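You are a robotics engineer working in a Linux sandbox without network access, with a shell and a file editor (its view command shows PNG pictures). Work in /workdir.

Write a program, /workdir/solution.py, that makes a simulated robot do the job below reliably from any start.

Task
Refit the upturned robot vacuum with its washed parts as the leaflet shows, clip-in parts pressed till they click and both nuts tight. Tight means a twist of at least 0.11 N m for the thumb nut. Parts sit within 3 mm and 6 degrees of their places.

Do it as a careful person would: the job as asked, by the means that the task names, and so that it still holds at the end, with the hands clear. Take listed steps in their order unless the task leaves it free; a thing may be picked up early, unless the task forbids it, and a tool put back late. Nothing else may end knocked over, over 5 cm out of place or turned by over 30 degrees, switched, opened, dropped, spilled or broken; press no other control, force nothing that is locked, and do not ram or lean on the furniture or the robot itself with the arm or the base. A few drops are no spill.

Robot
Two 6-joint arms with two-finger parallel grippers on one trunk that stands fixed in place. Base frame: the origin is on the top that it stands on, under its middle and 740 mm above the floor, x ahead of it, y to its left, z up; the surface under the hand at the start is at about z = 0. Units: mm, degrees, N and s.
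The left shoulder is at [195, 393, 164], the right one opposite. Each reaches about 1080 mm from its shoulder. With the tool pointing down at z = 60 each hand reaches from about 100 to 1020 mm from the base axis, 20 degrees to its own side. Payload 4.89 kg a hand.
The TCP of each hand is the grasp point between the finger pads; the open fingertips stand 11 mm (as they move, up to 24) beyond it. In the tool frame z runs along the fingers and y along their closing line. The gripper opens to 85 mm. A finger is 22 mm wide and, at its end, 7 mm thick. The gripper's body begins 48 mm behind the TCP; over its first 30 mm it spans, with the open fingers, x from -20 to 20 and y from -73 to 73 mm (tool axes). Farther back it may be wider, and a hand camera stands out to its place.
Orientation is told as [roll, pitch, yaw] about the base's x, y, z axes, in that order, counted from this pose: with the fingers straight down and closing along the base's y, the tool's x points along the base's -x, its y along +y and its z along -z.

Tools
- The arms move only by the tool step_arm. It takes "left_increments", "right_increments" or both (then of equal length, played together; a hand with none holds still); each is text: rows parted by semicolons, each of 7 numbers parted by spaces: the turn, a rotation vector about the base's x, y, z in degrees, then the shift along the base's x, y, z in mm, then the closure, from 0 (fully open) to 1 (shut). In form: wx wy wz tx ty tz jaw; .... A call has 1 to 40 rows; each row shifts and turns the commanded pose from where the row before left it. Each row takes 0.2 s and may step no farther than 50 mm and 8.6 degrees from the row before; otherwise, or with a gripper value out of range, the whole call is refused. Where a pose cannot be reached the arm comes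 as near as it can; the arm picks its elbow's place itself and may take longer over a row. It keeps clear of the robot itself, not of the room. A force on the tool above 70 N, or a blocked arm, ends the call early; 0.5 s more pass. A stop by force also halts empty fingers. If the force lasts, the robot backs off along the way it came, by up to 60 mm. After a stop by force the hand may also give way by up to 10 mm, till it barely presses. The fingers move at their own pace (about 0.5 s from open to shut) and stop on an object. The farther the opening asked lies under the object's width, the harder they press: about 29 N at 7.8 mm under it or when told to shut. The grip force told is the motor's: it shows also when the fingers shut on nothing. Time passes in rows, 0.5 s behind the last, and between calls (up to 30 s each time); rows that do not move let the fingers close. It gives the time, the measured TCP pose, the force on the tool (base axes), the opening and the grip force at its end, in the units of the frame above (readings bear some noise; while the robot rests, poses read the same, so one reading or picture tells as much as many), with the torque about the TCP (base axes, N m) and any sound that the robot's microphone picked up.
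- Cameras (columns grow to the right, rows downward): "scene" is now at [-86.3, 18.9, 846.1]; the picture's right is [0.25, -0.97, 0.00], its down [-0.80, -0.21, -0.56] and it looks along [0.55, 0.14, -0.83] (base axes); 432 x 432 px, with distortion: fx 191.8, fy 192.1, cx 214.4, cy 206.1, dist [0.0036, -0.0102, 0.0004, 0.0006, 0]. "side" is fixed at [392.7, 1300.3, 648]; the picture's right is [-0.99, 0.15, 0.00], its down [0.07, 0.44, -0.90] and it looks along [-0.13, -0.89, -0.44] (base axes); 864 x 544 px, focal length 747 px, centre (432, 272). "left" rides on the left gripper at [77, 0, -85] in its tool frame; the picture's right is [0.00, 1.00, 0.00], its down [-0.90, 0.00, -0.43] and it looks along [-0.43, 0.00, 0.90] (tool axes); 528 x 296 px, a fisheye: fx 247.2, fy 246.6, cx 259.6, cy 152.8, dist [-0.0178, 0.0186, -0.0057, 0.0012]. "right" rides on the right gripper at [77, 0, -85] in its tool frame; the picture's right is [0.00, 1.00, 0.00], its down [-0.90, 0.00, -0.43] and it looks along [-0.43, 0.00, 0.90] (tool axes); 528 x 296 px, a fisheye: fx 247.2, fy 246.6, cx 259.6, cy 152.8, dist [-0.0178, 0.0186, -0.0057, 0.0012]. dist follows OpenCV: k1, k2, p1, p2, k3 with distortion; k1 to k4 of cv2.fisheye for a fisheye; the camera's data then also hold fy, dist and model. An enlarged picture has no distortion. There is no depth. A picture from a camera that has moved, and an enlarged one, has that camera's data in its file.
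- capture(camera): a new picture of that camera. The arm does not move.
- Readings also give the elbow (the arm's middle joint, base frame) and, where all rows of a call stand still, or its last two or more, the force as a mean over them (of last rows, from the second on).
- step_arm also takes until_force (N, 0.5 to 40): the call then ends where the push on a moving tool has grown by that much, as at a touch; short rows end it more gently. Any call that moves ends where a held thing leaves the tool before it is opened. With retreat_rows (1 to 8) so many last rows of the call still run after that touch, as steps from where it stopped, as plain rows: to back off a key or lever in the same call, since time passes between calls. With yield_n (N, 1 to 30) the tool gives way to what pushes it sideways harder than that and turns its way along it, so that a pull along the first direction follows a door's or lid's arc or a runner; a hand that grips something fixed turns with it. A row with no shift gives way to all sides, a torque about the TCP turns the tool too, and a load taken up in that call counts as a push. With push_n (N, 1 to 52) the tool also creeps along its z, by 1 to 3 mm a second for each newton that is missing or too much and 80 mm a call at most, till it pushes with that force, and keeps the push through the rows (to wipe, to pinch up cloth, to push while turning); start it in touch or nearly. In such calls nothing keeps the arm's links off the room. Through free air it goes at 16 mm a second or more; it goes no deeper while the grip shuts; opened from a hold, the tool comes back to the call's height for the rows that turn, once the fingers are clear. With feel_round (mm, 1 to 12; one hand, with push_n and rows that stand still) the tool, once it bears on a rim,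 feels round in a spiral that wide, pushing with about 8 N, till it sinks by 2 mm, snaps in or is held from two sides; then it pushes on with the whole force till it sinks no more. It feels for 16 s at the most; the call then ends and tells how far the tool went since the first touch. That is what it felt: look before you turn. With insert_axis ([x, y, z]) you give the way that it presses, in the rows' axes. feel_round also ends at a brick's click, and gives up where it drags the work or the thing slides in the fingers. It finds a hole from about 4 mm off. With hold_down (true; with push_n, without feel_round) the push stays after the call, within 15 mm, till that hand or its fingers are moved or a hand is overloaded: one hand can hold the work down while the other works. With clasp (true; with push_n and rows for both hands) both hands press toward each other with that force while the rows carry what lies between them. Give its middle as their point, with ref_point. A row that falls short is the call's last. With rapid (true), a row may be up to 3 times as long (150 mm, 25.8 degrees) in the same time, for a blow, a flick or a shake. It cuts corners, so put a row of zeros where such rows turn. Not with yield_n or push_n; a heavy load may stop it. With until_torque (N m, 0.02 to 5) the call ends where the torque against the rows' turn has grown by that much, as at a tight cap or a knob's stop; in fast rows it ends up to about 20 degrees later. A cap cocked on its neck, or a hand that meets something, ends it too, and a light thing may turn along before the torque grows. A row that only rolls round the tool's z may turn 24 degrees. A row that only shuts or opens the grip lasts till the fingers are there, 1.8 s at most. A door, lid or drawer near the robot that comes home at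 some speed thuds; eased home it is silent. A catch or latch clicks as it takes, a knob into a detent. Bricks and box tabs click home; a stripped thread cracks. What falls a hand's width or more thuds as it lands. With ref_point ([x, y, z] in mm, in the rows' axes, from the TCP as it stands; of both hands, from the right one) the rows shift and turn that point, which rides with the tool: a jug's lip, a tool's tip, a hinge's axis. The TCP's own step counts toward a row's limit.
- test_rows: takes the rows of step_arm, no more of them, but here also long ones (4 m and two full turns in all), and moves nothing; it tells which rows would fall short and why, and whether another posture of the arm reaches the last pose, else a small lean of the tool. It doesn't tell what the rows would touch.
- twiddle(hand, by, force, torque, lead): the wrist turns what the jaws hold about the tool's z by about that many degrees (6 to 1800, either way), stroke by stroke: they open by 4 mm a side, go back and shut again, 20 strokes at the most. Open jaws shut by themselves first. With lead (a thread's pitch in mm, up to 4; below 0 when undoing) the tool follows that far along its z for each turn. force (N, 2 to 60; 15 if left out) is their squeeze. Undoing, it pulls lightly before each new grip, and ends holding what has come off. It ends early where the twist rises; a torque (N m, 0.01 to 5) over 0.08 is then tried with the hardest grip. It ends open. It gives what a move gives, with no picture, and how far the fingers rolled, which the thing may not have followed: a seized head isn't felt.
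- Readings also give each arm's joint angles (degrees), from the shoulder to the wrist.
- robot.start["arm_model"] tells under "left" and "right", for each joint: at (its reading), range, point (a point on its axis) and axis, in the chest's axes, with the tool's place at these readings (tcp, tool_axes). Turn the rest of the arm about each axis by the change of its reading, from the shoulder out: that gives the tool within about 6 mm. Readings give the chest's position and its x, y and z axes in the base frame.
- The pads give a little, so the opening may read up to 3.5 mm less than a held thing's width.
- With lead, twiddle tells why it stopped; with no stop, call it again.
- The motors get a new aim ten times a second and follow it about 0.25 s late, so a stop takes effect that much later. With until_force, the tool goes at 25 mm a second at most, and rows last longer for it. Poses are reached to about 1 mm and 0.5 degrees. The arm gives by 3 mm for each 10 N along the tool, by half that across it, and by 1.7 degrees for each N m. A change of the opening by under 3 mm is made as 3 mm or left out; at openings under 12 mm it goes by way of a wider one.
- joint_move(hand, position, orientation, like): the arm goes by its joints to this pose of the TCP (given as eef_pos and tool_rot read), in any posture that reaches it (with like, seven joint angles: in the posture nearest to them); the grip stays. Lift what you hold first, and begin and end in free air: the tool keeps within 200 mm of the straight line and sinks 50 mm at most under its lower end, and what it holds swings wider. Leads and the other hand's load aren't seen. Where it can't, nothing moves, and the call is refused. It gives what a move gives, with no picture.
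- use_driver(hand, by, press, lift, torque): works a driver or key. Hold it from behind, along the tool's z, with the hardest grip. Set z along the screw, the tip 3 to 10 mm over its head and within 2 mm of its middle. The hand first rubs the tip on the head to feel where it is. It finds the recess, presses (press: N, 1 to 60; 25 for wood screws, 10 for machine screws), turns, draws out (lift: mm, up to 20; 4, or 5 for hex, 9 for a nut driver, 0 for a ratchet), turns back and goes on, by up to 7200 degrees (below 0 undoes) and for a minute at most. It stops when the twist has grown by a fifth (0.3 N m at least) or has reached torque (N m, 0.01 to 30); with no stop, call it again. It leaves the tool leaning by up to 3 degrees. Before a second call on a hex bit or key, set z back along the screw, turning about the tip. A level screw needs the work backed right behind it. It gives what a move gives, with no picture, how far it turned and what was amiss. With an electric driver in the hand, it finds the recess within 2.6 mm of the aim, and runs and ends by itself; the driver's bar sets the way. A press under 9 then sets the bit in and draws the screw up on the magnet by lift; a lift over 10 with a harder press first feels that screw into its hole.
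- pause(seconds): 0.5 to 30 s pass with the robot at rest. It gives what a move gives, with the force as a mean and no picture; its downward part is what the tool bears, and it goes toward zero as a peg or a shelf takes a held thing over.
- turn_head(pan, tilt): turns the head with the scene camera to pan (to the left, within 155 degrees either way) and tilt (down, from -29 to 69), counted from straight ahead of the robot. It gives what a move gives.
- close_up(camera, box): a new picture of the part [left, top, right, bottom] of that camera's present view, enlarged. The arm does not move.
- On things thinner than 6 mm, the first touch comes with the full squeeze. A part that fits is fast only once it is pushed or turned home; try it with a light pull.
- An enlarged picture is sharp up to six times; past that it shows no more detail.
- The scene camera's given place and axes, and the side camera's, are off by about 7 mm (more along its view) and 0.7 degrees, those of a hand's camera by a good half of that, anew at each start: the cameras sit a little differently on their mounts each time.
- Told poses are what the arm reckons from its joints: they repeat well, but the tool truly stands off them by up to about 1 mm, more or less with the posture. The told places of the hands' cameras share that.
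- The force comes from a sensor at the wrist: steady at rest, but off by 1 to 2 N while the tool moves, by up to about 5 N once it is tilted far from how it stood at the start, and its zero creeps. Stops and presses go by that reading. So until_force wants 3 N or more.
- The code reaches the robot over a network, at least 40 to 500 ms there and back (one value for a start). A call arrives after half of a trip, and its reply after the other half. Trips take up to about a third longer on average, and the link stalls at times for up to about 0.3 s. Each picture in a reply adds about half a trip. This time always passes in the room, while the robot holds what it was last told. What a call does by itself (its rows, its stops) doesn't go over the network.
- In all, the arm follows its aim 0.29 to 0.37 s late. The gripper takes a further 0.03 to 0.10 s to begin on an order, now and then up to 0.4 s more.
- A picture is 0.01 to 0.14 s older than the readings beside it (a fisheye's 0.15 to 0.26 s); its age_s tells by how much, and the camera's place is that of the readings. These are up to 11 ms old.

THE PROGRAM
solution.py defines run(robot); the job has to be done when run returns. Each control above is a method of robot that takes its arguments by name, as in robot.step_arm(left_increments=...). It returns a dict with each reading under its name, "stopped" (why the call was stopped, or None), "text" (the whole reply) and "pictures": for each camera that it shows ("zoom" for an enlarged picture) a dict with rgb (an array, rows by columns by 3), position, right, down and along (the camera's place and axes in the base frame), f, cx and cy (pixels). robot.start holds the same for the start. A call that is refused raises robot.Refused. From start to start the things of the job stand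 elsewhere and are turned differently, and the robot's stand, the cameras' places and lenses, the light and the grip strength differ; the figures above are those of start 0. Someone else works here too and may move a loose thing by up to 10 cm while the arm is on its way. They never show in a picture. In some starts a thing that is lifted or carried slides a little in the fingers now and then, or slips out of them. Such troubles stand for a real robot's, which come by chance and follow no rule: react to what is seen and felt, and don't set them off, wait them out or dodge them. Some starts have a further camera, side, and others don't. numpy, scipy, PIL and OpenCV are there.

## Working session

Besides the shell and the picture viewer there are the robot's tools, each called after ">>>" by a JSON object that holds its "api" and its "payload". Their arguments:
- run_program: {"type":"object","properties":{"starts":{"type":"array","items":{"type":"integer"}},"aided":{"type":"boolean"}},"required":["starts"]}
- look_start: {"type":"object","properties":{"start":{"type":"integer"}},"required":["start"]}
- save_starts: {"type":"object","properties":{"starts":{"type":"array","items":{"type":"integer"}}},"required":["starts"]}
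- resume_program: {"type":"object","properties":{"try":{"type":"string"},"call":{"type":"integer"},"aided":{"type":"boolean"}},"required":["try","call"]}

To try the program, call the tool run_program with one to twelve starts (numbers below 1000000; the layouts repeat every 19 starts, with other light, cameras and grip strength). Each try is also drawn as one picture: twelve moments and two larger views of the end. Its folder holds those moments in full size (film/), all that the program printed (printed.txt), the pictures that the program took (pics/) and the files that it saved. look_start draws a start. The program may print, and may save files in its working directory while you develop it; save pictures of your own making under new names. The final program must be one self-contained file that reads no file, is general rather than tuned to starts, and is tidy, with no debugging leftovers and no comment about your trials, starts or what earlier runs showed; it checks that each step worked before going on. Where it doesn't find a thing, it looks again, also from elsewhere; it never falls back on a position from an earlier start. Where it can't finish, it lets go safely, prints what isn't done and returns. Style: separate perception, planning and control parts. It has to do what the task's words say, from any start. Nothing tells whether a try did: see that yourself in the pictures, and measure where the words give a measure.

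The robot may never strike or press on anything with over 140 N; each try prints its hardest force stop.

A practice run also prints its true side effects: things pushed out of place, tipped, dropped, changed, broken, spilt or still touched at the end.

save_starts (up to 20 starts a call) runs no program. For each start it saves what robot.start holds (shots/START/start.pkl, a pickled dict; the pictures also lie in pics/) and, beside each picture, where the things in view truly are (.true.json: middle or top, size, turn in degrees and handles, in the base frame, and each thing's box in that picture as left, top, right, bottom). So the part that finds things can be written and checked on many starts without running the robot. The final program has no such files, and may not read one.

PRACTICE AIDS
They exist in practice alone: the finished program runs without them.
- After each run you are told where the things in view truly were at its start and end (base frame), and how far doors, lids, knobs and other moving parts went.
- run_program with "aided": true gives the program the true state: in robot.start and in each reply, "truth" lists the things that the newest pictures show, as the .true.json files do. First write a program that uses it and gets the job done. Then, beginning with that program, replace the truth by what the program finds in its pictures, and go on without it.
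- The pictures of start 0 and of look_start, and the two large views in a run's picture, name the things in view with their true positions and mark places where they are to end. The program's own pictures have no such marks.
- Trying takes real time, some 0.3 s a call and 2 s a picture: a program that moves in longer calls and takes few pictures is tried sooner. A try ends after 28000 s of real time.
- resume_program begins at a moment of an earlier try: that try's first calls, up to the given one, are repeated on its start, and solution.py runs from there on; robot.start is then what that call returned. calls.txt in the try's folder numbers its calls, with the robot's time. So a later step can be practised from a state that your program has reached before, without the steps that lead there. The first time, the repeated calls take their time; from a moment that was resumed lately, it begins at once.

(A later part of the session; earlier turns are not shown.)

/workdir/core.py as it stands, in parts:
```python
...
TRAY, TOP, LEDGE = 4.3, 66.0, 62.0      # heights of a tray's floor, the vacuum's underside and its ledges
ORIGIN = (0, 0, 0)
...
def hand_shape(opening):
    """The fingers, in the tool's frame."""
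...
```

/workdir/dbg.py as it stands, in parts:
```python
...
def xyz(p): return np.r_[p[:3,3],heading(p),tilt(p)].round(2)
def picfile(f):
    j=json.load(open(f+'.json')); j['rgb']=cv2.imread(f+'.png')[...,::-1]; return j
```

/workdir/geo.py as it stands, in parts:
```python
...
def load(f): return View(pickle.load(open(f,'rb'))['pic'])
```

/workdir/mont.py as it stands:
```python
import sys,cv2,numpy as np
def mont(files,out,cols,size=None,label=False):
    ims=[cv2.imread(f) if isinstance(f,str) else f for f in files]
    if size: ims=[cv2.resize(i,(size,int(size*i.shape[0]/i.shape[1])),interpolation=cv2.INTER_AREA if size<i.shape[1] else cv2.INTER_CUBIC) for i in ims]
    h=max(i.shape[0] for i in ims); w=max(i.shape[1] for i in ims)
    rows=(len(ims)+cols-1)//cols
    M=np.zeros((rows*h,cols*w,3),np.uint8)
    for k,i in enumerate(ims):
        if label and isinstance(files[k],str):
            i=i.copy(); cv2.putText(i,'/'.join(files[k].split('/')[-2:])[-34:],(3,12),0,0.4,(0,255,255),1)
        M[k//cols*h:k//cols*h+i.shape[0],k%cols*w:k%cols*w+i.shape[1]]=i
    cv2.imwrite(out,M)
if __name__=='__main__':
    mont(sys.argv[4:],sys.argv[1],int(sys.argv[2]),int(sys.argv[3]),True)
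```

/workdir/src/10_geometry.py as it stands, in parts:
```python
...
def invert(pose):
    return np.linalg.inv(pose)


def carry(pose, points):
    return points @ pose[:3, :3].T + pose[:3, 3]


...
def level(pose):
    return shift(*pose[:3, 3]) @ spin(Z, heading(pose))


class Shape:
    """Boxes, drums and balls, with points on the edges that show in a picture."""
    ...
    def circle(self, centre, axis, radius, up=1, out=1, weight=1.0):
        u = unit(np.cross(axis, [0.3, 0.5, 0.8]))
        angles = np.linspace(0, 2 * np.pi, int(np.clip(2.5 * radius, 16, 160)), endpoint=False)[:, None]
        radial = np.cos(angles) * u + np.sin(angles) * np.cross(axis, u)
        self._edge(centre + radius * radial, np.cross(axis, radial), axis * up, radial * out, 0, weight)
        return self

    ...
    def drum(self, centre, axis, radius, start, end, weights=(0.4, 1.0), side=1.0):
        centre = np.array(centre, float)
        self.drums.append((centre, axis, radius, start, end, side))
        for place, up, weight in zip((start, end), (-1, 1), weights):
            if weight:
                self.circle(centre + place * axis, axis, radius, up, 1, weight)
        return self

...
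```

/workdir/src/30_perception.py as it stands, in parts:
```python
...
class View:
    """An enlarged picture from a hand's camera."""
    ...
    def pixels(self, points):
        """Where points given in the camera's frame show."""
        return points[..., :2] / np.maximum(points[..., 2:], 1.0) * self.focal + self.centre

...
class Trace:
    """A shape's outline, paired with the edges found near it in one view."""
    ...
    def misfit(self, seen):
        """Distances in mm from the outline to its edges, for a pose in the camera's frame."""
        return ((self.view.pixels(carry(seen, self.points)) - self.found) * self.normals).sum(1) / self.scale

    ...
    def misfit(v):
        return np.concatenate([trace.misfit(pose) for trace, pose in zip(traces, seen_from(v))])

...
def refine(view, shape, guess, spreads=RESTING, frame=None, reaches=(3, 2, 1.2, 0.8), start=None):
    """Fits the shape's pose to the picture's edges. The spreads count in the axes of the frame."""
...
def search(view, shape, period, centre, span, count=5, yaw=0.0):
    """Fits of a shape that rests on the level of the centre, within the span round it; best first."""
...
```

```bash
cd /workdir && grep -n -A22 "== thumb nut" runs/015_start4/printed.txt | cut -c1-220 | sed -n 1,90p; grep -A1 "^#[0-9]* twiddle" runs/015_start4/log.txt runs/015_start1/log.txt | sed 's/left_eef_pos.*left_elbow//' | cut -c1-900
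```

```text
217:== thumb nut (89, -89, 80.5) #350 t=697
218-  [96] rough thumb nut [281.7 255.8   4.5  -0. ] tilt 0.0 s0.90 n43 c0.65
219-  [97] spot thumb nut [284.7 255.2   4.6  -0. ] tilt 0.0 s0.61 n29 c0.65
220-  [98] spot thumb nut [284.7 255.1   4.6  -0. ] tilt 0.0 s0.95 n45 c0.55
221-  tool [284.7 255.1  30.9 180. ] lean 0 right
222-  [99] between thumb nut [283.9 254.9   5.3  -0. ] tilt 0.0 s0.64 n31 c0.46
223-  width 24.8 grip 39.6 slack [ 0.88 -0.93 -0.32] force [0.4, 1.9, 0.5]
224-  [100] held thumb nut [417.7 -38.7 133.2   0.1] tilt 0.9 s0.95 n28 c0.40
225-  in hand moved [ 0.54 -0.2  -1.53  0.07 -1.22 -0.  ] width 24.8
226-  [101] anchor [309.7  50.1   0.4   0. ] tilt 0.0 s0.96 n303 c0.80
227-  over the seat [-0.26 -0.11 -0.11  0.33  0.08 -0.01]
228-  lowered True #364 [-0.5 -0.2 11.6  0.3  0.2 -0. ] [-1.0, -0.2, -0.1] clicks 0 24.8
229-{'stopped': None, 'time': 782.6, 'fingers rolled': 1020.0, 'strokes': 7, 'pictures': {}}
230-  twiddled #365 [  -1.1   -0.1    7.4   -1.5    0.1 -120.4] [0.1, 0.1, 0.6] clicks 0 37.7
231-{'stopped': None, 'time': 844.4, 'fingers rolled': 900.0, 'strokes': 6, 'pictures': {}}
232-  twiddled #366 [  -1.7   -0.4    4.7   -1.7   -0.  -120.5] [-0.4, -0.1, 1.4] clicks 0 37.1
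233-  STOPPED the twist at the wrist rose to the torque asked for
234-{'stopped': 'the twist at the wrist rose to the torque asked for', 'time': 887.9, 'fingers rolled': 383.0, 'strokes': 5, 'pictures': {}}
235-  twiddled #367 [-2.2 -1.4  3.7  1.  -1.  33.2] [0.4, 1.1, 0.0] clicks 0 37.1
236-  [102] seated thumb nut [395.9 -40.7  85.1   0. ] tilt 0.3 s0.97 n46 c0.80
237-  seated off [-2.78 -1.8   4.21  0.14 -0.27  0.  ]
238:== thumb nut (89, 89, 80.5) #371 t=893
239-  [103] rough thumb nut [281.6 298.2   4.4  -0. ] tilt 0.0 s0.89 n42 c0.65
240-  [104] spot thumb nut [284.5 297.8   4.7  -0. ] tilt 0.0 s0.61 n29 c0.38
241-  [105] spot thumb nut [284.6 297.7   4.7  -0. ] tilt 0.0 s0.90 n42 c0.30
242-  [106] rough thumb nut [163.4 279.2   4.3   0. ] tilt 0.0 s0.55 n26 c0.62
243-  [107] rough thumb nut [284.6 297.9   4.5  -0. ] tilt 0.0 s0.85 n40 c0.57
244-  [108] spot thumb nut [284.5 297.7   4.7  -0. ] tilt 0.0 s0.62 n29 c0.38
245-  [109] spot thumb nut [284.6 297.6   4.6  -0. ] tilt 0.0 s0.95 n44 c0.40
246-  tool [284.6 297.6  30.9 180. ] lean 0 right
247-  [110] between thumb nut [284.1 297.6   5.3  -0. ] tilt 0.0 s0.56 n27 c0.28
248-  width 24.8 grip 37.8 slack [ 0.22 -0.18 -0.81] force [-0.2, 1.1, 1.4]
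249-  [111] held thumb nut [418.3 139.1 131.8   0. ] tilt 0.3 s0.98 n30 c0.35
250-  in hand moved [ 0.44 -0.04 -0.02 -0.   -0.07 -0.  ] width 24.8
251-  [112] anchor [309.1  49.5   0.2  -0.3] tilt 0.0 s0.92 n289 c0.80
252-  over the seat [-0.15  0.11 -0.25 -0.1  -0.07 -0.21]
253-  lowered True #393 [-0.6 -0.1  8.5 -0.1 -0.2 -0.2] [0.0, 0.8, 1.4] clicks 0 24.8
254-{'stopped': None, 'time': 987.9, 'fingers rolled': 1000.0, 'strokes': 7, 'pictures': {}}
255-  twiddled #394 [  -0.2    0.4    5.2    0.6   -0.3 -100.5] [-0.3, -0.1, 0.8] clicks 0 37.7
256-{'stopped': None, 'time': 1049.0, 'fingers rolled': 900.0, 'strokes': 6, 'pictures': {}}
257-  twiddled #395 [  -0.    -0.2    2.    -0.4    0.4 -100.7] [0.1, 0.0, -1.1] clicks 0 37.7
258-  STOPPED the twist at the wrist rose to the torque asked for
259-{'stopped': 'the twist at the wrist rose to the torque asked for', 'time': 1083.7, 'fingers rolled': 260.0, 'strokes': 4, 'pictures': {}}
260-  twiddled #396 [-0.   0.   1.3  0.2  0.2 44. ] [-0.4, 1.4, 0.3] clicks 0 37.7
runs/015_start4/log.txt:#365 twiddle {'hand': 'right', 'by': 1800, 'force': 15, 'torque': 0.15, 'lead': 1.25}
runs/015_start4/log.txt-   -> time: 782.6 | : [-24.9, 707.1, 464.8] | right_eef_pos: [399.6, -38.8, 112.7] | right_tool_rot: [-0.6, 0.2, -120.4] | right_wrist_force: [0.1, 0.1, 0.6] | right_mean force: [0.04, 0.19, 0.64] | right_wrist_torque: [-0.01, 0.01, 0.0] | right_grip_width: 37.7 | right_grip_force: 0.1 | right_joint angles: [32.8, 9.9, 0.0, 115.6, 125.4, 89.4, 153.2] | right_elbow: [117.9, -374.1, 583.0] | chest position: [0.1, -0.1, 164.0] | chest axes: [[1.0, 0.0, 0.0], [0.0, 1.0, 0.0], [0.0, 0.0, 1.0]] | head pan, tilt: [6.3, 57.0] | fingers rolled: 1020.0 | strokes: 7
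runs/015_start4/log.txt:#366 twiddle {'hand': 'right', 'by': 1800, 'force': 15, 'torque': 0.15, 'lead': 1.25}
runs/015_start4/log.txt-   -> time: 844.4 | : [-24.9, 707.1, 464.8] | right_eef_pos: [399.0, -39.1, 110.0] | right_tool_rot: [-0.6, 0.0, -120.5] | right_wrist_force: [-0.4, -0.1, 1.4] | right_mean force: [-0.46, -0.11, 1.19] | right_wrist_torque: [0.02, -0.04, 0.01] | right_grip_width: 37.1 | right_grip_force: 0.0 | right_joint angles: [32.8, 10.2, 0.0, 115.7, 125.6, 89.5, 153.3] | right_elbow: [119.0, -372.9, 581.9] | chest position: [0.1, -0.1, 164.0] | chest axes: [[1.0, 0.0, 0.0], [0.0, 1.0, 0.0], [0.0, 0.0, 1.0]] | head pan, tilt: [6.3, 57.0] | fingers rolled: 900.0 | strokes: 6
runs/015_start4/log.txt:#367 twiddle {'hand': 'right', 'by': 1800, 'force': 15, 'torque': 0.15, 'lead': 1.25}
runs/015_start4/log.txt-   -> time: 887.9 | : [-24.9, 707.1, 464.8] | right_eef_pos: [398.5, -40.1, 109.0] | right_tool_rot: [0.7, 0.0, 33.2] | right_wrist_force: [0.4, 1.1, 0.0] | right_mean force: [0.09, 1.13, 0.03] | right_wrist_torque: [-0.17, 0.08, 0.02] | right_grip_width: 37.1 | right_grip_force: 0.0 | right_joint angles: [32.7, 10.0, 0.0, 116.2, 126.2, 89.3, -0.5] | right_elbow: [118.0, -374.1, 583.0] | chest position: [0.1, -0.1, 164.0] | chest axes: [[1.0, 0.0, 0.0], [0.0, 1.0, 0.0], [0.0, 0.0, 1.0]] | head pan, tilt: [6.3, 57.0] | fingers rolled: 383.0 | strokes: 5 | stopped: the twist at the wrist rose to the torque asked for
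--
runs/015_start4/log.txt:#394 twiddle {'hand': 'right', 'by': 1800, 'force': 15, 'torque': 0.15, 'lead': 1.25}
runs/015_start4/log.txt-   -> time: 987.9 | : [-24.8, 706.9, 465.0] | right_eef_pos: [399.0, 138.5, 111.4] | right_tool_rot: [0.5, 0.3, -100.8] | right_wrist_force: [-0.3, -0.1, 0.8] | right_mean force: [-0.15, -0.13, 0.76] | right_wrist_torque: [0.02, -0.02, 0.01] | right_grip_width: 37.7 | right_grip_force: 0.0 | right_joint angles: [47.0, 27.2, 0.0, 91.7, 119.4, 90.2, 147.8] | right_elbow: [187.0, -273.0, 542.0] | chest position: [0.1, -0.1, 164.0] | chest axes: [[1.0, 0.0, 0.0], [0.0, 1.0, 0.0], [0.0, 0.0, 1.0]] | head pan, tilt: [6.3, 57.0] | fingers rolled: 1000.0 | strokes: 7
runs/015_start4/log.txt:#395 twiddle {'hand': 'right', 'by': 1800, 'force': 15, 'torque': 0.15, 'lead': 1.25}
runs/015_start4/log.txt-   -> time: 1049.0 | : [-24.8, 706.9, 465.0] | right_eef_pos: [399.2, 137.9, 108.2] | right_tool_rot: [-0.5, 0.0, -101.0] | right_wrist_force: [0.1, 0.0, -1.1] | right_mean force: [0.16, 0.12, -1.2] | right_wrist_torque: [-0.01, 0.03, 0.0] | right_grip_width: 37.7 | right_grip_force: 0.0 | right_joint angles: [46.7, 27.6, 0.0, 91.4, 118.8, 89.6, 147.7] | right_elbow: [190.1, -272.1, 540.9] | chest position: [0.1, -0.1, 164.0] | chest axes: [[1.0, 0.0, 0.0], [0.0, 1.0, 0.0], [0.0, 0.0, 1.0]] | head pan, tilt: [6.3, 57.0] | fingers rolled: 900.0 | strokes: 6
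runs/015_start4/log.txt:#396 twiddle {'hand': 'right', 'by': 1800, 'force': 15, 'torque': 0.15, 'lead': 1.25}
runs/015_start4/log.txt-   -> time: 1083.7 | : [-24.8, 706.9, 465.0] | right_eef_pos: [399.2, 138.1, 107.5] | right_tool_rot: [0.3, 0.2, 43.7] | right_wrist_force: [-0.4, 1.4, 0.3] | right_mean force: [-0.39, 1.55, 0.14] | right_wrist_torque: [-0.21, -0.04, 0.03] | right_grip_width: 37.7 | right_grip_force: 0.0 | right_joint angles: [46.7, 27.7, 0.0, 91.4, 118.9, 89.6, 3.0] | right_elbow: [189.9, -272.0, 540.0] | chest position: [0.1, -0.1, 164.0] | chest axes: [[1.0, 0.0, 0.0], [0.0, 1.0, 0.0], [0.0, 0.0, 1.0]] | head pan, tilt: [6.3, 57.0] | fingers rolled: 260.0 | strokes: 4 | stopped: the twist at the wrist rose to the torque asked for
--
runs/015_start1/log.txt:#390 twiddle {'hand': 'right', 'by': 1800, 'force': 15, 'torque': 0.15, 'lead': 1.25}
runs/015_start1/log.txt-   -> time: 748.3 | : [-20.0, 709.1, 465.8] | right_eef_pos: [451.1, 10.8, 115.5] | right_tool_rot: [1.5, 1.0, 59.6] | right_wrist_force: [0.2, 0.2, -0.7] | right_mean force: [0.0, 0.18, -0.13] | right_wrist_torque: [-0.05, 0.05, 0.01] | right_grip_width: 0.0 | right_grip_force: 35.1 | right_joint angles: [34.0, 19.0, 0.0, 102.7, 120.1, 89.1, -25.6] | right_elbow: [170.0, -337.0, 565.9] | chest position: [0.0, 0.1, 164.0] | chest axes: [[1.0, 0.0, 0.0], [0.0, 1.0, 0.0], [0.0, 0.0, 1.0]] | head pan, tilt: [8.5, 60.1] | fingers rolled: 120.0 | strokes: 2 | stopped: the grip shut on nothing
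--
runs/015_start1/log.txt:#409 twiddle {'hand': 'right', 'by': 1800, 'force': 15, 'torque': 0.15, 'lead': 1.25}
runs/015_start1/log.txt-   -> time: 795.2 | : [-19.9, 709.1, 466.0] | right_eef_pos: [450.7, 189.0, 115.7] | right_tool_rot: [0.6, 0.5, 79.8] | right_wrist_force: [-0.5, -0.3, -0.2] | right_mean force: [-0.24, -0.16, 0.35] | right_wrist_torque: [0.04, -0.07, 0.03] | right_grip_width: 0.0 | right_grip_force: 33.8 | right_joint angles: [46.5, 36.2, 0.0, 75.9, 111.4, 89.7, -33.3] | right_elbow: [227.9, -233.2, 506.9] | chest position: [0.0, 0.1, 164.0] | chest axes: [[1.0, 0.0, 0.0], [0.0, 1.0, 0.0], [0.0, 0.0, 1.0]] | head pan, tilt: [8.5, 60.1] | fingers rolled: 100.0 | strokes: 2 | stopped: the grip shut on nothing
```

```bash
cd /workdir && python3 mont.py /tmp/m.png 4 450 runs/015_start1/n10{3,4,5,7}.jpg runs/015_start1/n11{2,4}.jpg runs/015_start0/n10{0,2,7}.jpg runs/015_start4/n10{2}.jpg runs/015_start4/n111.jpg runs/015_start4/n113.jpg 2>&1 | tail -1; python3 mont.py /tmp/m.png 4 450 runs/015_start1/n10{3,4,5,7}.jpg runs/015_start1/n11{2,4}.jpg runs/015_start0/n10{0,2,7}.jpg runs/015_start4/n102.jpg runs/015_start4/n111.jpg runs/015_start4/n113.jpg
```

```text
AttributeError: 'NoneType' object has no attribute 'shape'
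```

View /tmp/m.png

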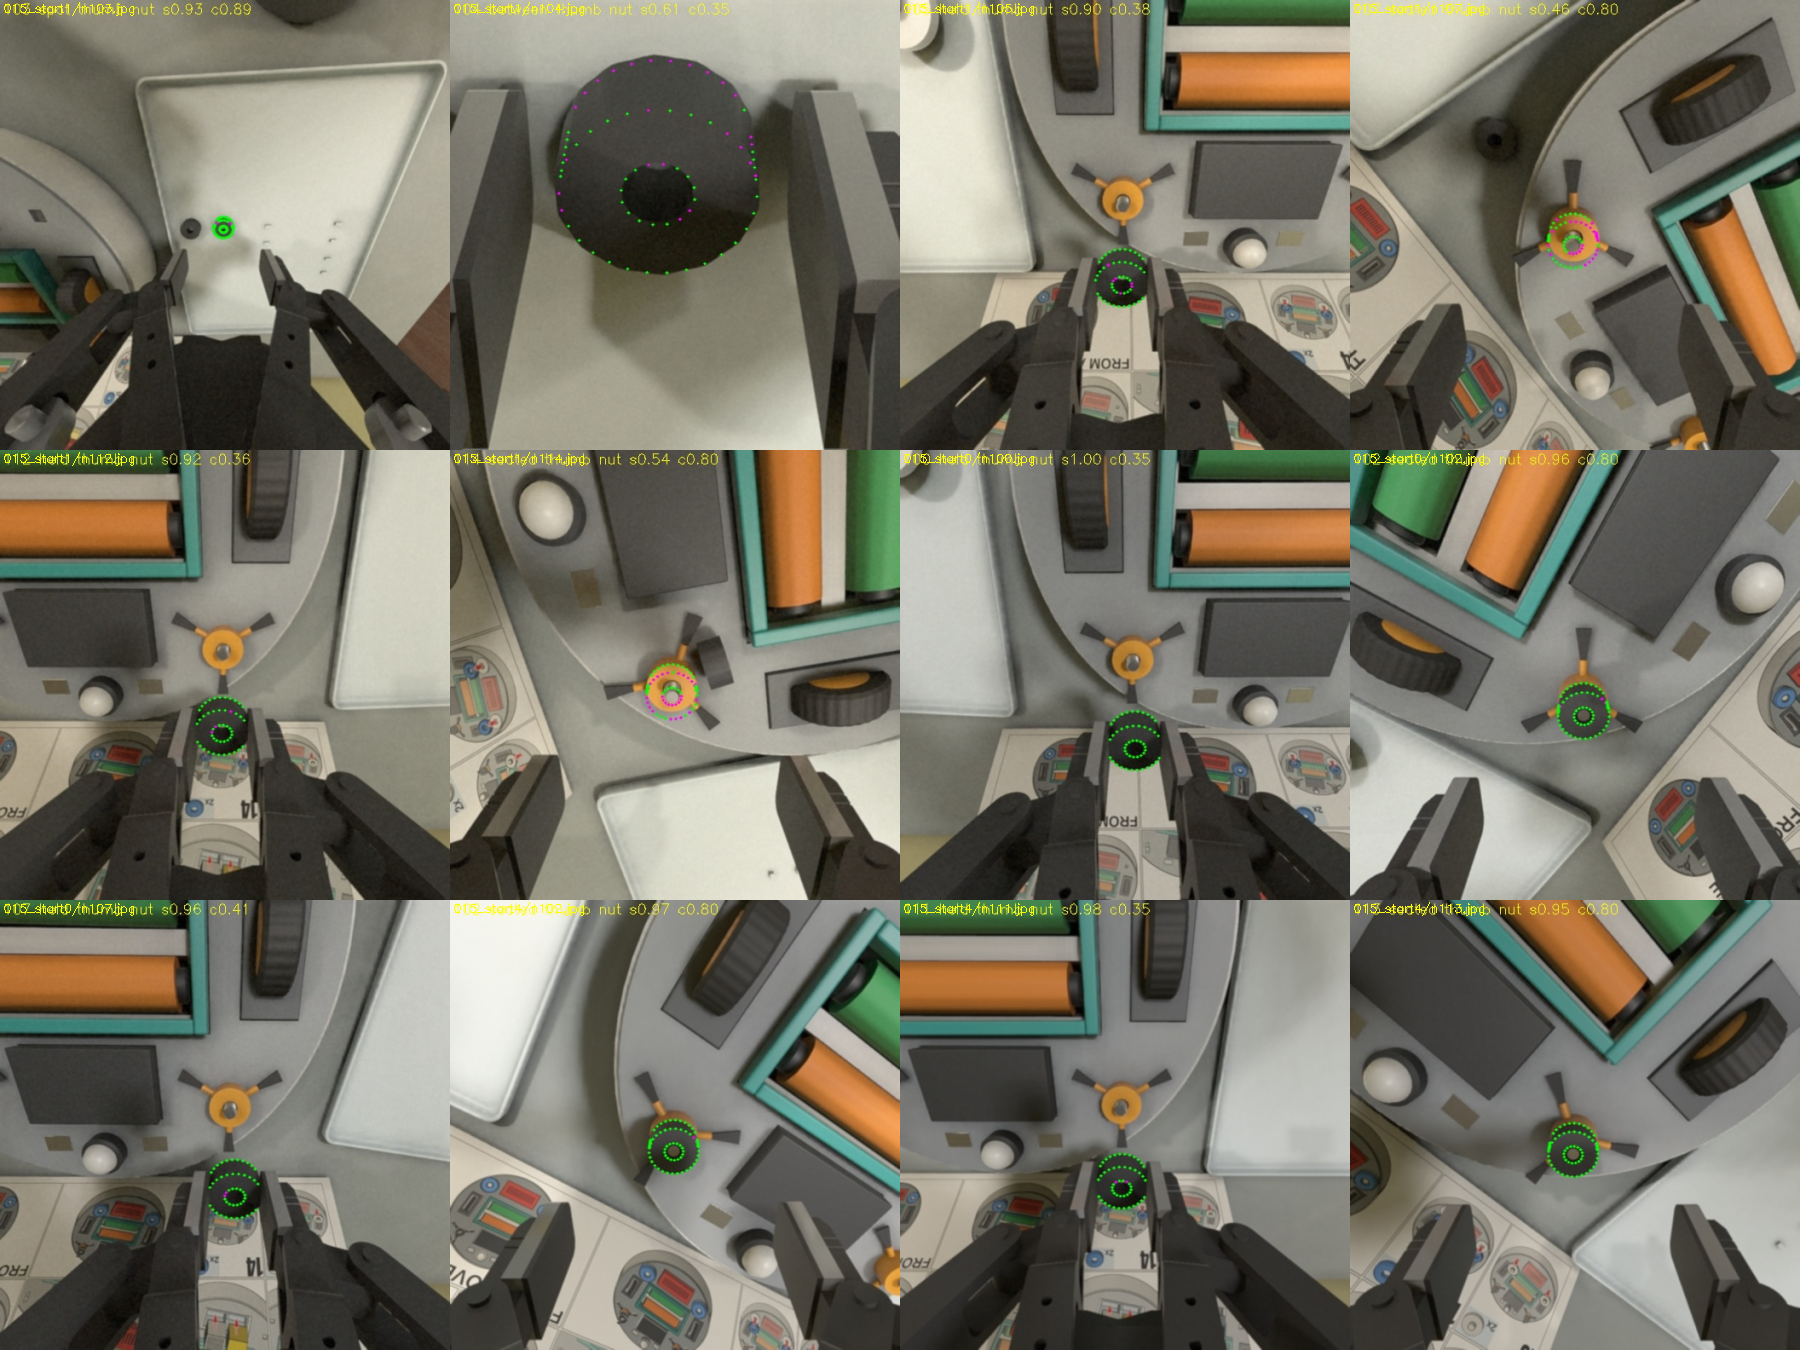

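```bash
cd /workdir && cat dbg.py; cat fitparts.py | head -60; ls runs/015_start1/pics | head -5; cat runs/015_start1/calls.txt | head -20
```

```text
import cv2,numpy as np,pickle,json
from core import *
from mont import mont
np.set_printoptions(precision=2,suppress=True,linewidth=170)
def overlay(view,items,label=''):
    im=np.ascontiguousarray((255*(view.image[...,::-1]/255.)**.75).astype(np.uint8))
    for shape,pose in items:
        t=Trace(view,shape,pose,.8); seen=invert(view.camera)@pose
        if not len(t.points): continue
        ok=(np.abs(t.misfit(seen))<.35+.6/t.scale)&(t.weights>.05)
        for u,o in zip(view.pixels(carry(seen,t.points)),ok): cv2.circle(im,tuple(int(a*16) for a in u),18,(0,255,0) if o else (255,0,255),-1,cv2.LINE_AA,4)
    cv2.putText(im,label,(3,14),0,.5,(0,255,255),1)
    return im
def xyz(p): return np.r_[p[:3,3],heading(p),tilt(p)].round(2)
def picfile(f):
    j=json.load(open(f+'.json')); j['rgb']=cv2.imread(f+'.png')[...,::-1]; return j
from geo import *
import glob,sys
np.set_printoptions(precision=2,suppress=True,linewidth=160)
MO=pickle.load(open('mount0.pkl','rb'))
O=[0,0,0]
def guard(d):
    s=Shape()
    for k in (1,-1): s.box(k*(d.sx-d.w)/2,0,0,d.w,d.sy,d.h,d.r,False).box(0,k*(d.sy-d.w)/2,0,d.sx,d.w,d.h,d.r,False)
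    return s
def roll(d):
    s=Shape()
    for k in (1,-1): s.drum([k*d.o,0,d.z],Y,d.R,-d.L,d.L).drum([k*d.o,0,d.z],Y,d.r,-d.l,d.l)
    return s
M={
'batt':(1,(282,527,-9),dict(sx=36,sy=70,h=38,r=.8,hx=6,hy=28,H=48),lambda d:Shape().box(0,0,0,d.sx,d.sy,d.h,d.r).box(0,0,d.h-2,d.hx,d.hy,d.H,d.r,False)),
'cover':(1,(224,531,-9),dict(sx=48,sy=84,h=16,r=.8),lambda d:Shape().box(0,0,0,d.sx,d.sy,d.h,d.r)),
'drive':(1,(224,373,-9),dict(sx=76,sy=34,h=30,r=.8,R=26,z=26,w=8,hr=17,hw=9),lambda d:Shape().box(0,0,0,d.sx,d.sy,d.h,d.r).drum([0,0,d.z],Y,d.R,-d.w,d.w).drum([0,0,d.z],Y,d.hr,-d.hw,d.hw)),
'guard':(1,(474,461,-9),dict(sx=92,sy=152,w=8,h=14,r=.8),guard),
'roll':(1,(364.5,478.5,-9),dict(o=27.8,z=14,R=14,L=60,r=9,l=64),roll),
'nut':(1,(312,342,-9),dict(R=12,h=12,r=4),lambda d:Shape().drum(O,Z,d.R,0,d.h).ring(d.h*Z,Z,d.r,1,-1)),
'brush':(1,(376,349,-9),dict(R=12,h=14,r=4.3),lambda d:Shape().drum(O,Z,d.R,0,d.h).ring(d.h*Z,Z,d.r,1,-1)),
'castor':(0,(311,-226,-4),dict(R=14,a=15,b=29,r=11,z=29),lambda d:Shape().drum(O,Z,d.R,d.a,d.b).ball(d.z*Z,d.r)),
'disc':(0,(317,-146,-4),dict(R=27,a=15,b=22,r=9,c=30,q=7.5,e=31.5),lambda d:Shape().drum(O,Z,d.R,d.a,d.b).drum(O,Z,d.r,d.b,d.c).ring(d.e*Z,Z,d.q)),
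'pad':(0,(227,-175,-4),dict(R=27,a=2,b=10,q=25,h=12,r=9),lambda d:Shape().drum(O,Z,d.R,d.a,d.b).drum(O,Z,d.q,d.b,d.h,(0,1)).ring(d.h*Z,Z,d.r,1,-1)),
'foam':(0,(407,-146,-4),dict(sx=36,sy=44,h=49,r=.8),lambda d:Shape().box(0,0,0,d.sx,d.sy,d.h,d.r)),
'pleat':(0,(401,-231,-4),dict(sx=36,sy=44,h=49,r=.8),lambda d:Shape().box(0,0,0,d.sx,d.sy,d.h,d.r)),
'cup':(0,(485,-176,-4),dict(sx=44,sy=104,h=40,r=.6,ix=39,iy=99,fx=39,fy=6,H=54),lambda d:Shape().box(0,0,0,d.sx,d.sy,d.h,d.r).pocket(0,0,d.h,d.ix,d.iy).box(0,0,d.h-5,d.fx,d.fy,d.H,d.r,False)),
'lid':(0,(478,-300.5,-3.6),dict(sx=54,sy=114,h=22,r=.6),lambda d:Shape().box(0,0,0,d.sx,d.sy,d.h,d.r)),
}
for name in sys.argv[1:]:
    side,(px,py,yaw),D,mk=M[name]; K=list(D); nd=len(K)
    views=[load(f) for f in sorted(glob.glob('runs/008_start0/%s?.pkl'%name))]; n=len(views); d0=np.array(list(D.values()),float)
    def b(x,i,v):
        v.set(MO[side],x[4+nd+3*i:7+nd+3*i]); return mk(type('o',(),dict(zip(K,x[4:])))),rotv([0,0,yaw+x[3]]),np.array([px,py,4])+x[:3]
    x=np.r_[np.zeros(4),d0,np.zeros(3*n)]; draw(b,x,list(enumerate(views)),'/tmp/a.png',4,350)
    x=fit(b,x,views,[5,4,3,2],lambda x:np.r_[.02*x[:4],2*x[2],3*(x[4:4+nd]-d0),2*x[4+nd:]],False)
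    x=fit(b,x,views,[2,1.5,1.5,1,.7,.7],lambda x:np.r_[.02*x[:4],.3*x[2],.05*(x[4:4+nd]-d0),.5*x[4+nd:]],False)
    print(name,x[:4]+[px,py,4,yaw],{k:round(float(a),2) for k,a in zip(K,x[4:])},abs(x[4+nd:]).max().round(2))
    draw(b,x,list(enumerate(views)),'/tmp/f_%s.png'%name,4,400)
000_left.json
000_left.png
000_right.json
000_right.png
000_scene.json
1 0.1 s test_rows
2 2.2 s step_arm
3 2.4 s close_up
4 4.5 s step_arm
5 11.5 s step_arm
6 11.7 s test_rows
7 14.2 s step_arm
8 14.4 s close_up
9 14.8 s test_rows
10 18.1 s step_arm
11 18.3 s close_up
12 23.6 s test_rows
13 27.1 s step_arm
14 27.3 s close_up
15 27.9 s test_rows
16 30.2 s step_arm
17 30.5 s close_up
18 31.2 s test_rows
19 34.2 s step_arm
20 34.4 s close_up
```

```bash
cd /workdir && cat >> dbg.py <<'EOF'

import glob,re,os
def notes(run, pattern=''):
    """yields (number, record, view) of the notes of a run whose label holds the pattern"""
    calls=[l.split() for l in open(run+'/calls.txt')]
    zooms=[int(c[0]) for c in calls if c[-1]=='close_up']
    files=sorted(glob.glob(run+'/pics/*_zoom.png'))
    for f in sorted(glob.glob(run+'/n???.pkl')):
        r=pickle.load(open(f,'rb'))
        if not re.search(pattern,r['label']): continue
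        k=zooms.index(r['pic'])
        if k>=len(files): continue
        p=picfile(files[k][:-4])
        side,width,tool=r['hand']
        v=View(p,np.zeros(6),p['f']/r['scale'],[(hand_shape(width),tool)]); v.camera=r['camera']
        r['file']=files[k]
        yield int(f[-7:-4]),r,v
EOF
python3 - <<'EOF'
from dbg import *
ims=[]
for s in (0,1,4):
    for n,r,v in notes('runs/015_start%d'%s,'(between|held) thumb'):
        print(s,n,r['label'],r['file'],v.size,round(v.scale,2),xyz(r['pose']))
        c=v.pixels(carry(invert(v.camera),carry(r['pose'],6*Z)))
        h=int(22*v.focal/np.linalg.norm(v.eye-r['pose'][:3,3]))
        im=cv2.imread(r['file']); im=(255*(im/255.)**.55).astype(np.uint8)
        im=cv2.getRectSubPix(im,(2*h,2*h),tuple(map(float,c))); im=cv2.resize(im,(400,400),interpolation=cv2.INTER_CUBIC); ims.append(im)
cv2.imwrite('/tmp/m.png',np.vstack([np.hstack(ims[i:i+4]) for i in (0,4,8)]))
EOF
```

```text
0 99 between thumb nut runs/015_start0/pics/391_zoom.png [528 528] 9.17 [305.85 383.26   5.62  -0.     0.02]
0 100 held thumb nut runs/015_start0/pics/397_zoom.png [528 528] 2.0 [467.14  11.47 133.48  -0.41   0.81]
0 106 between thumb nut runs/015_start0/pics/415_zoom.png [528 528] 9.18 [298.96 341.58   5.63  -0.     0.02]
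0 107 held thumb nut runs/015_start0/pics/421_zoom.png [528 528] 2.0 [468.88 190.26 132.8    0.19   0.84]
1 104 between thumb nut runs/015_start1/pics/427_zoom.png [528 528] 9.16 [315.37 354.06   5.28  -0.     0.01]
1 105 held thumb nut runs/015_start1/pics/432_zoom.png [528 528] 2.0 [467.55  11.89 133.03  -0.1    1.07]
1 111 between thumb nut runs/015_start1/pics/447_zoom.png [528 528] 9.24 [317.28 311.95   5.33  -0.     0.01]
1 112 held thumb nut runs/015_start1/pics/452_zoom.png [528 528] 2.01 [467.55 189.74 134.23  -0.11   0.58]
4 99 between thumb nut runs/015_start4/pics/405_zoom.png [528 528] 9.11 [283.93 254.87   5.28  -0.     0.02]
4 100 held thumb nut runs/015_start4/pics/410_zoom.png [528 528] 1.99 [417.66 -38.66 133.22   0.1    0.92]
4 110 between thumb nut runs/015_start4/pics/438_zoom.png [528 528] 9.12 [284.08 297.63   5.27  -0.     0.01]
4 111 held thumb nut runs/015_start4/pics/443_zoom.png [528 528] 2.0 [418.28 139.07 131.79   0.     0.26]
```

View /tmp/m.png

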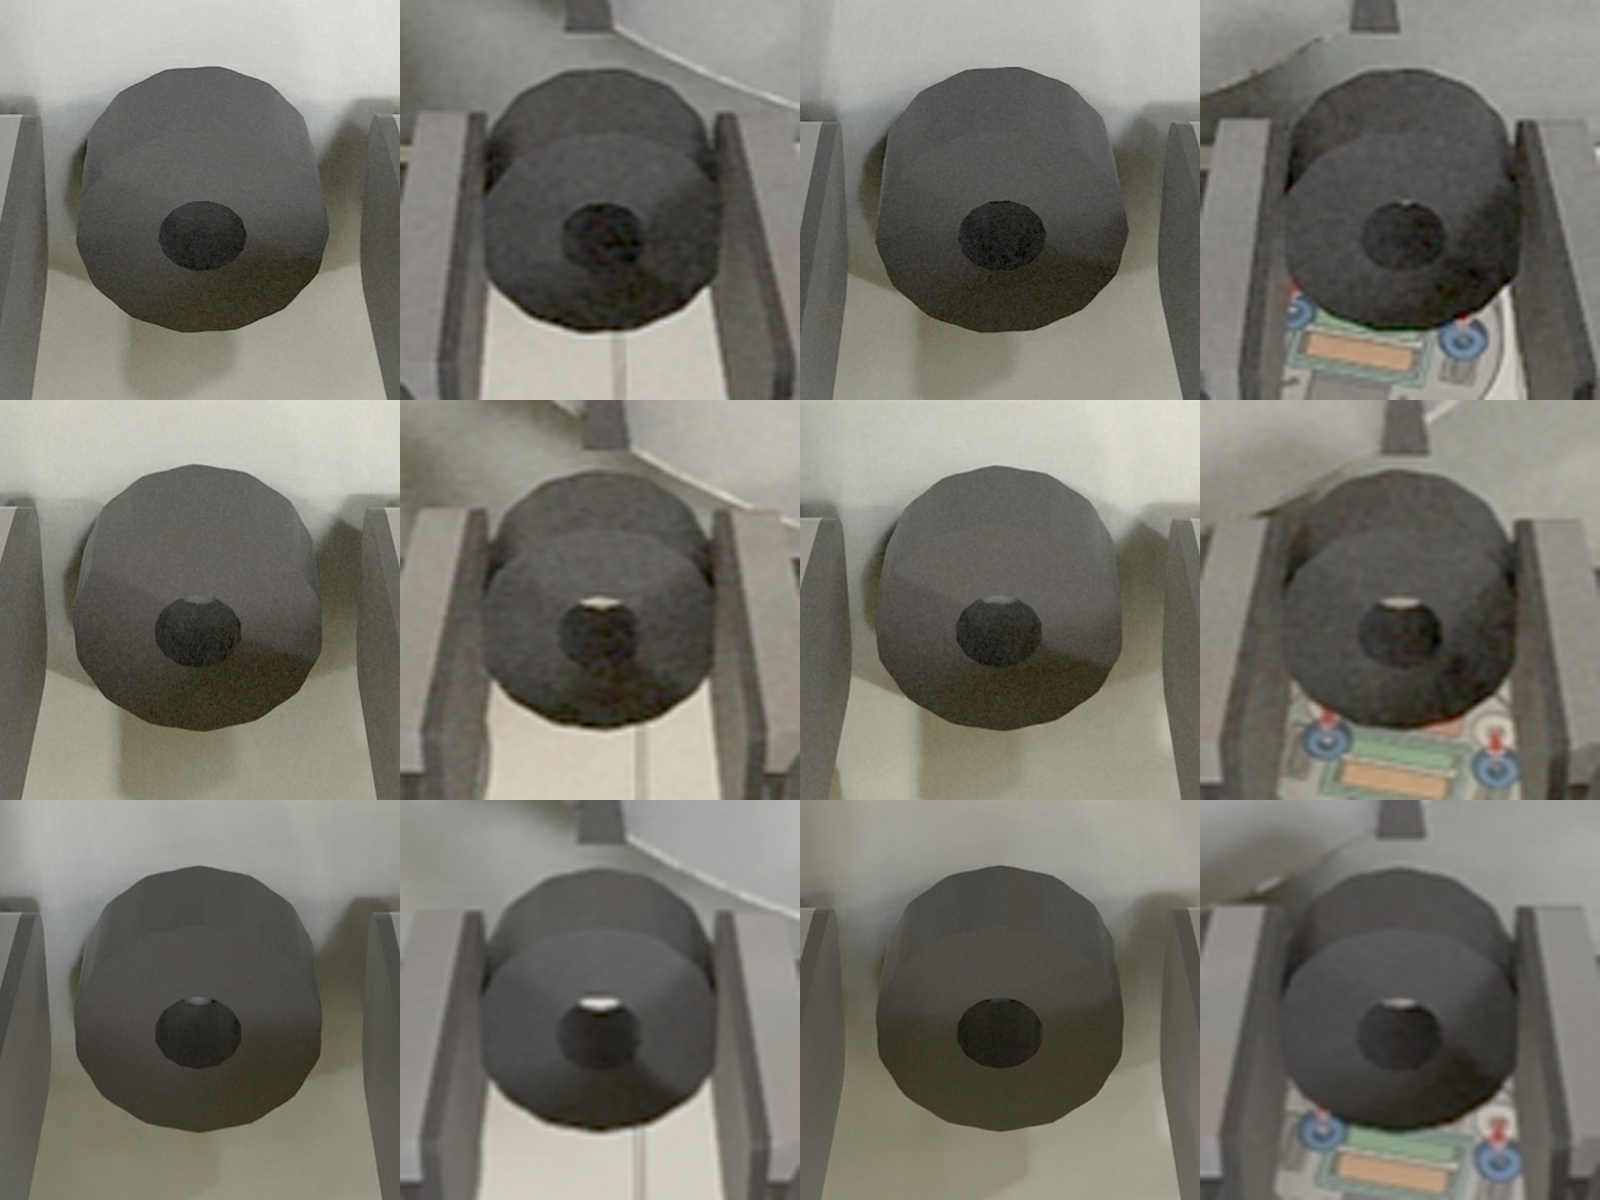

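```bash
cd /workdir && cat > fitkind.py <<'EOF'
from dbg import *
from scipy.optimize import minimize
def score_shape(shape, items, spreads):
    out=[]
    for r,v in items:
        g=level(r['pose']); g[2,3]=TRAY
        f=refine(v,shape,g,spreads,reaches=(2,1.2,.8,.6))
        t=Trace(v,shape,f.pose,.8); m=t.misfit(invert(v.camera)@f.pose)
        out.append(((t.weights*np.minimum(m**2,.5**2)).sum()/t.weights.sum(), f))
    return out
if __name__=='__main__':
    items=[(r,v) for s in (0,1,4) for n,r,v in notes('runs/015_start%d'%s,'between thumb')]
    def mk(R,h,r): return Shape().drum(ORIGIN,Z,R,0,h,(1,1)).circle(h*Z,Z,r,out=-1)
    f=lambda x: np.mean([c for c,_ in score_shape(mk(*x),items,np.array([5,5,.02,.02,.02,.02]))])
    res=minimize(f,[12.4,12,4.3],method='Nelder-Mead',options=dict(initial_simplex=np.array([[12.4,12,4.3],[12.6,12,4.3],[12.4,12.5,4.3],[12.4,12,4.5]]),xatol=.02,fatol=1e-5))
    print(res.x,res.fun**.5)
    for (c,f),(r,v) in zip(score_shape(mk(*res.x),items,np.array([5,5,3,.02,.02,.02])),items): print(round(c**.5,2),xyz(f.pose),f.support, (invert(r['hand'][2])@f.pose)[:3,3])
EOF
python3 fitkind.py
```

```text
[12.57 11.92  4.4 ] 0.09079603956459655
0.07 [306.72 383.41   4.45  -0.     0.  ] 0.9547181160148989 [-0.07 -0.34 26.45]
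0.09 [300.14 341.68   4.09  -0.     0.  ] 0.9580062325097153 [ 0.22 -0.47 27.31]
0.1 [315.62 353.92   4.57  -0.     0.  ] 0.9383450711634864 [-0.05 -0.04 25.93]
0.09 [317.74 311.9    4.39  -0.     0.  ] 0.9599191357576571 [ 0.26 -0.7  27.31]
0.09 [284.75 254.72   4.01  -0.     0.  ] 0.9472806409892449 [-0.09 -1.13 27.29]
0.09 [284.93 297.67   3.88  -0.     0.  ] 0.9295962428878312 [-0.59 -0.04 26.93]
```

```bash
cd /workdir && ls pics | head -50; ls runs; ls runs/00[1-7]_start0/ | head -80
```

```text
002_start1
003_start0
004_start0
005_start0
006_start0
007_start0
008_start0
009_start0
010_start0
011_start0
012_start0
013_start4
014_start4
015_start0
015_start1
015_start4
runs/003_start0/:
calls.txt
film
film.png
pics
printed.txt
solution.py

runs/004_start0/:
calls.txt
film
film.png
leaf.png
leaf00.png
leaf01.png
leaf02.png
leaf03.png
leaf04.png
leaf05.png
leaf06.png
leaf07.png
leaf08.png
leaf09.png
leaf10.png
leaf11.png
pics
printed.txt
solution.py

runs/005_start0/:
a_cup.pkl
a_cup.png
a_disc.pkl
a_disc.png
a_discs.pkl
a_discs.png
a_foam.pkl
a_foam.png
a_lid.pkl
a_lid.png
a_pad.pkl
a_pad.png
a_pleat.pkl
a_pleat.png
b_cup.pkl
b_cup.png
b_disc.pkl
b_disc.png
b_discs.pkl
b_discs.png
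b_foam.pkl
b_foam.png
b_lid.pkl
b_lid.png
b_pad.pkl
b_pad.png
b_pleat.pkl
b_pleat.png
c_batt.pkl
c_batt.png
c_brush.pkl
c_brush.png
c_drive.pkl
c_drive.png
c_guard.pkl
c_guard.png
c_nuts.pkl
c_nuts.png
c_roll.pkl
c_roll.png
calls.txt
film
film.png
pics
printed.txt
solution.py
v_bp.pkl
v_bp.png
v_cs.pkl
v_cs.png
```

View /workdir/runs/004_start0/leaf.png

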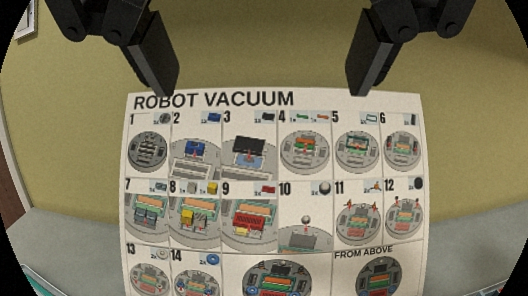

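```bash
cd /workdir && python3 mont.py /tmp/m.png 4 480 runs/004_start0/leaf0*.png runs/004_start0/leaf1*.png
```

```text
(no output)
```

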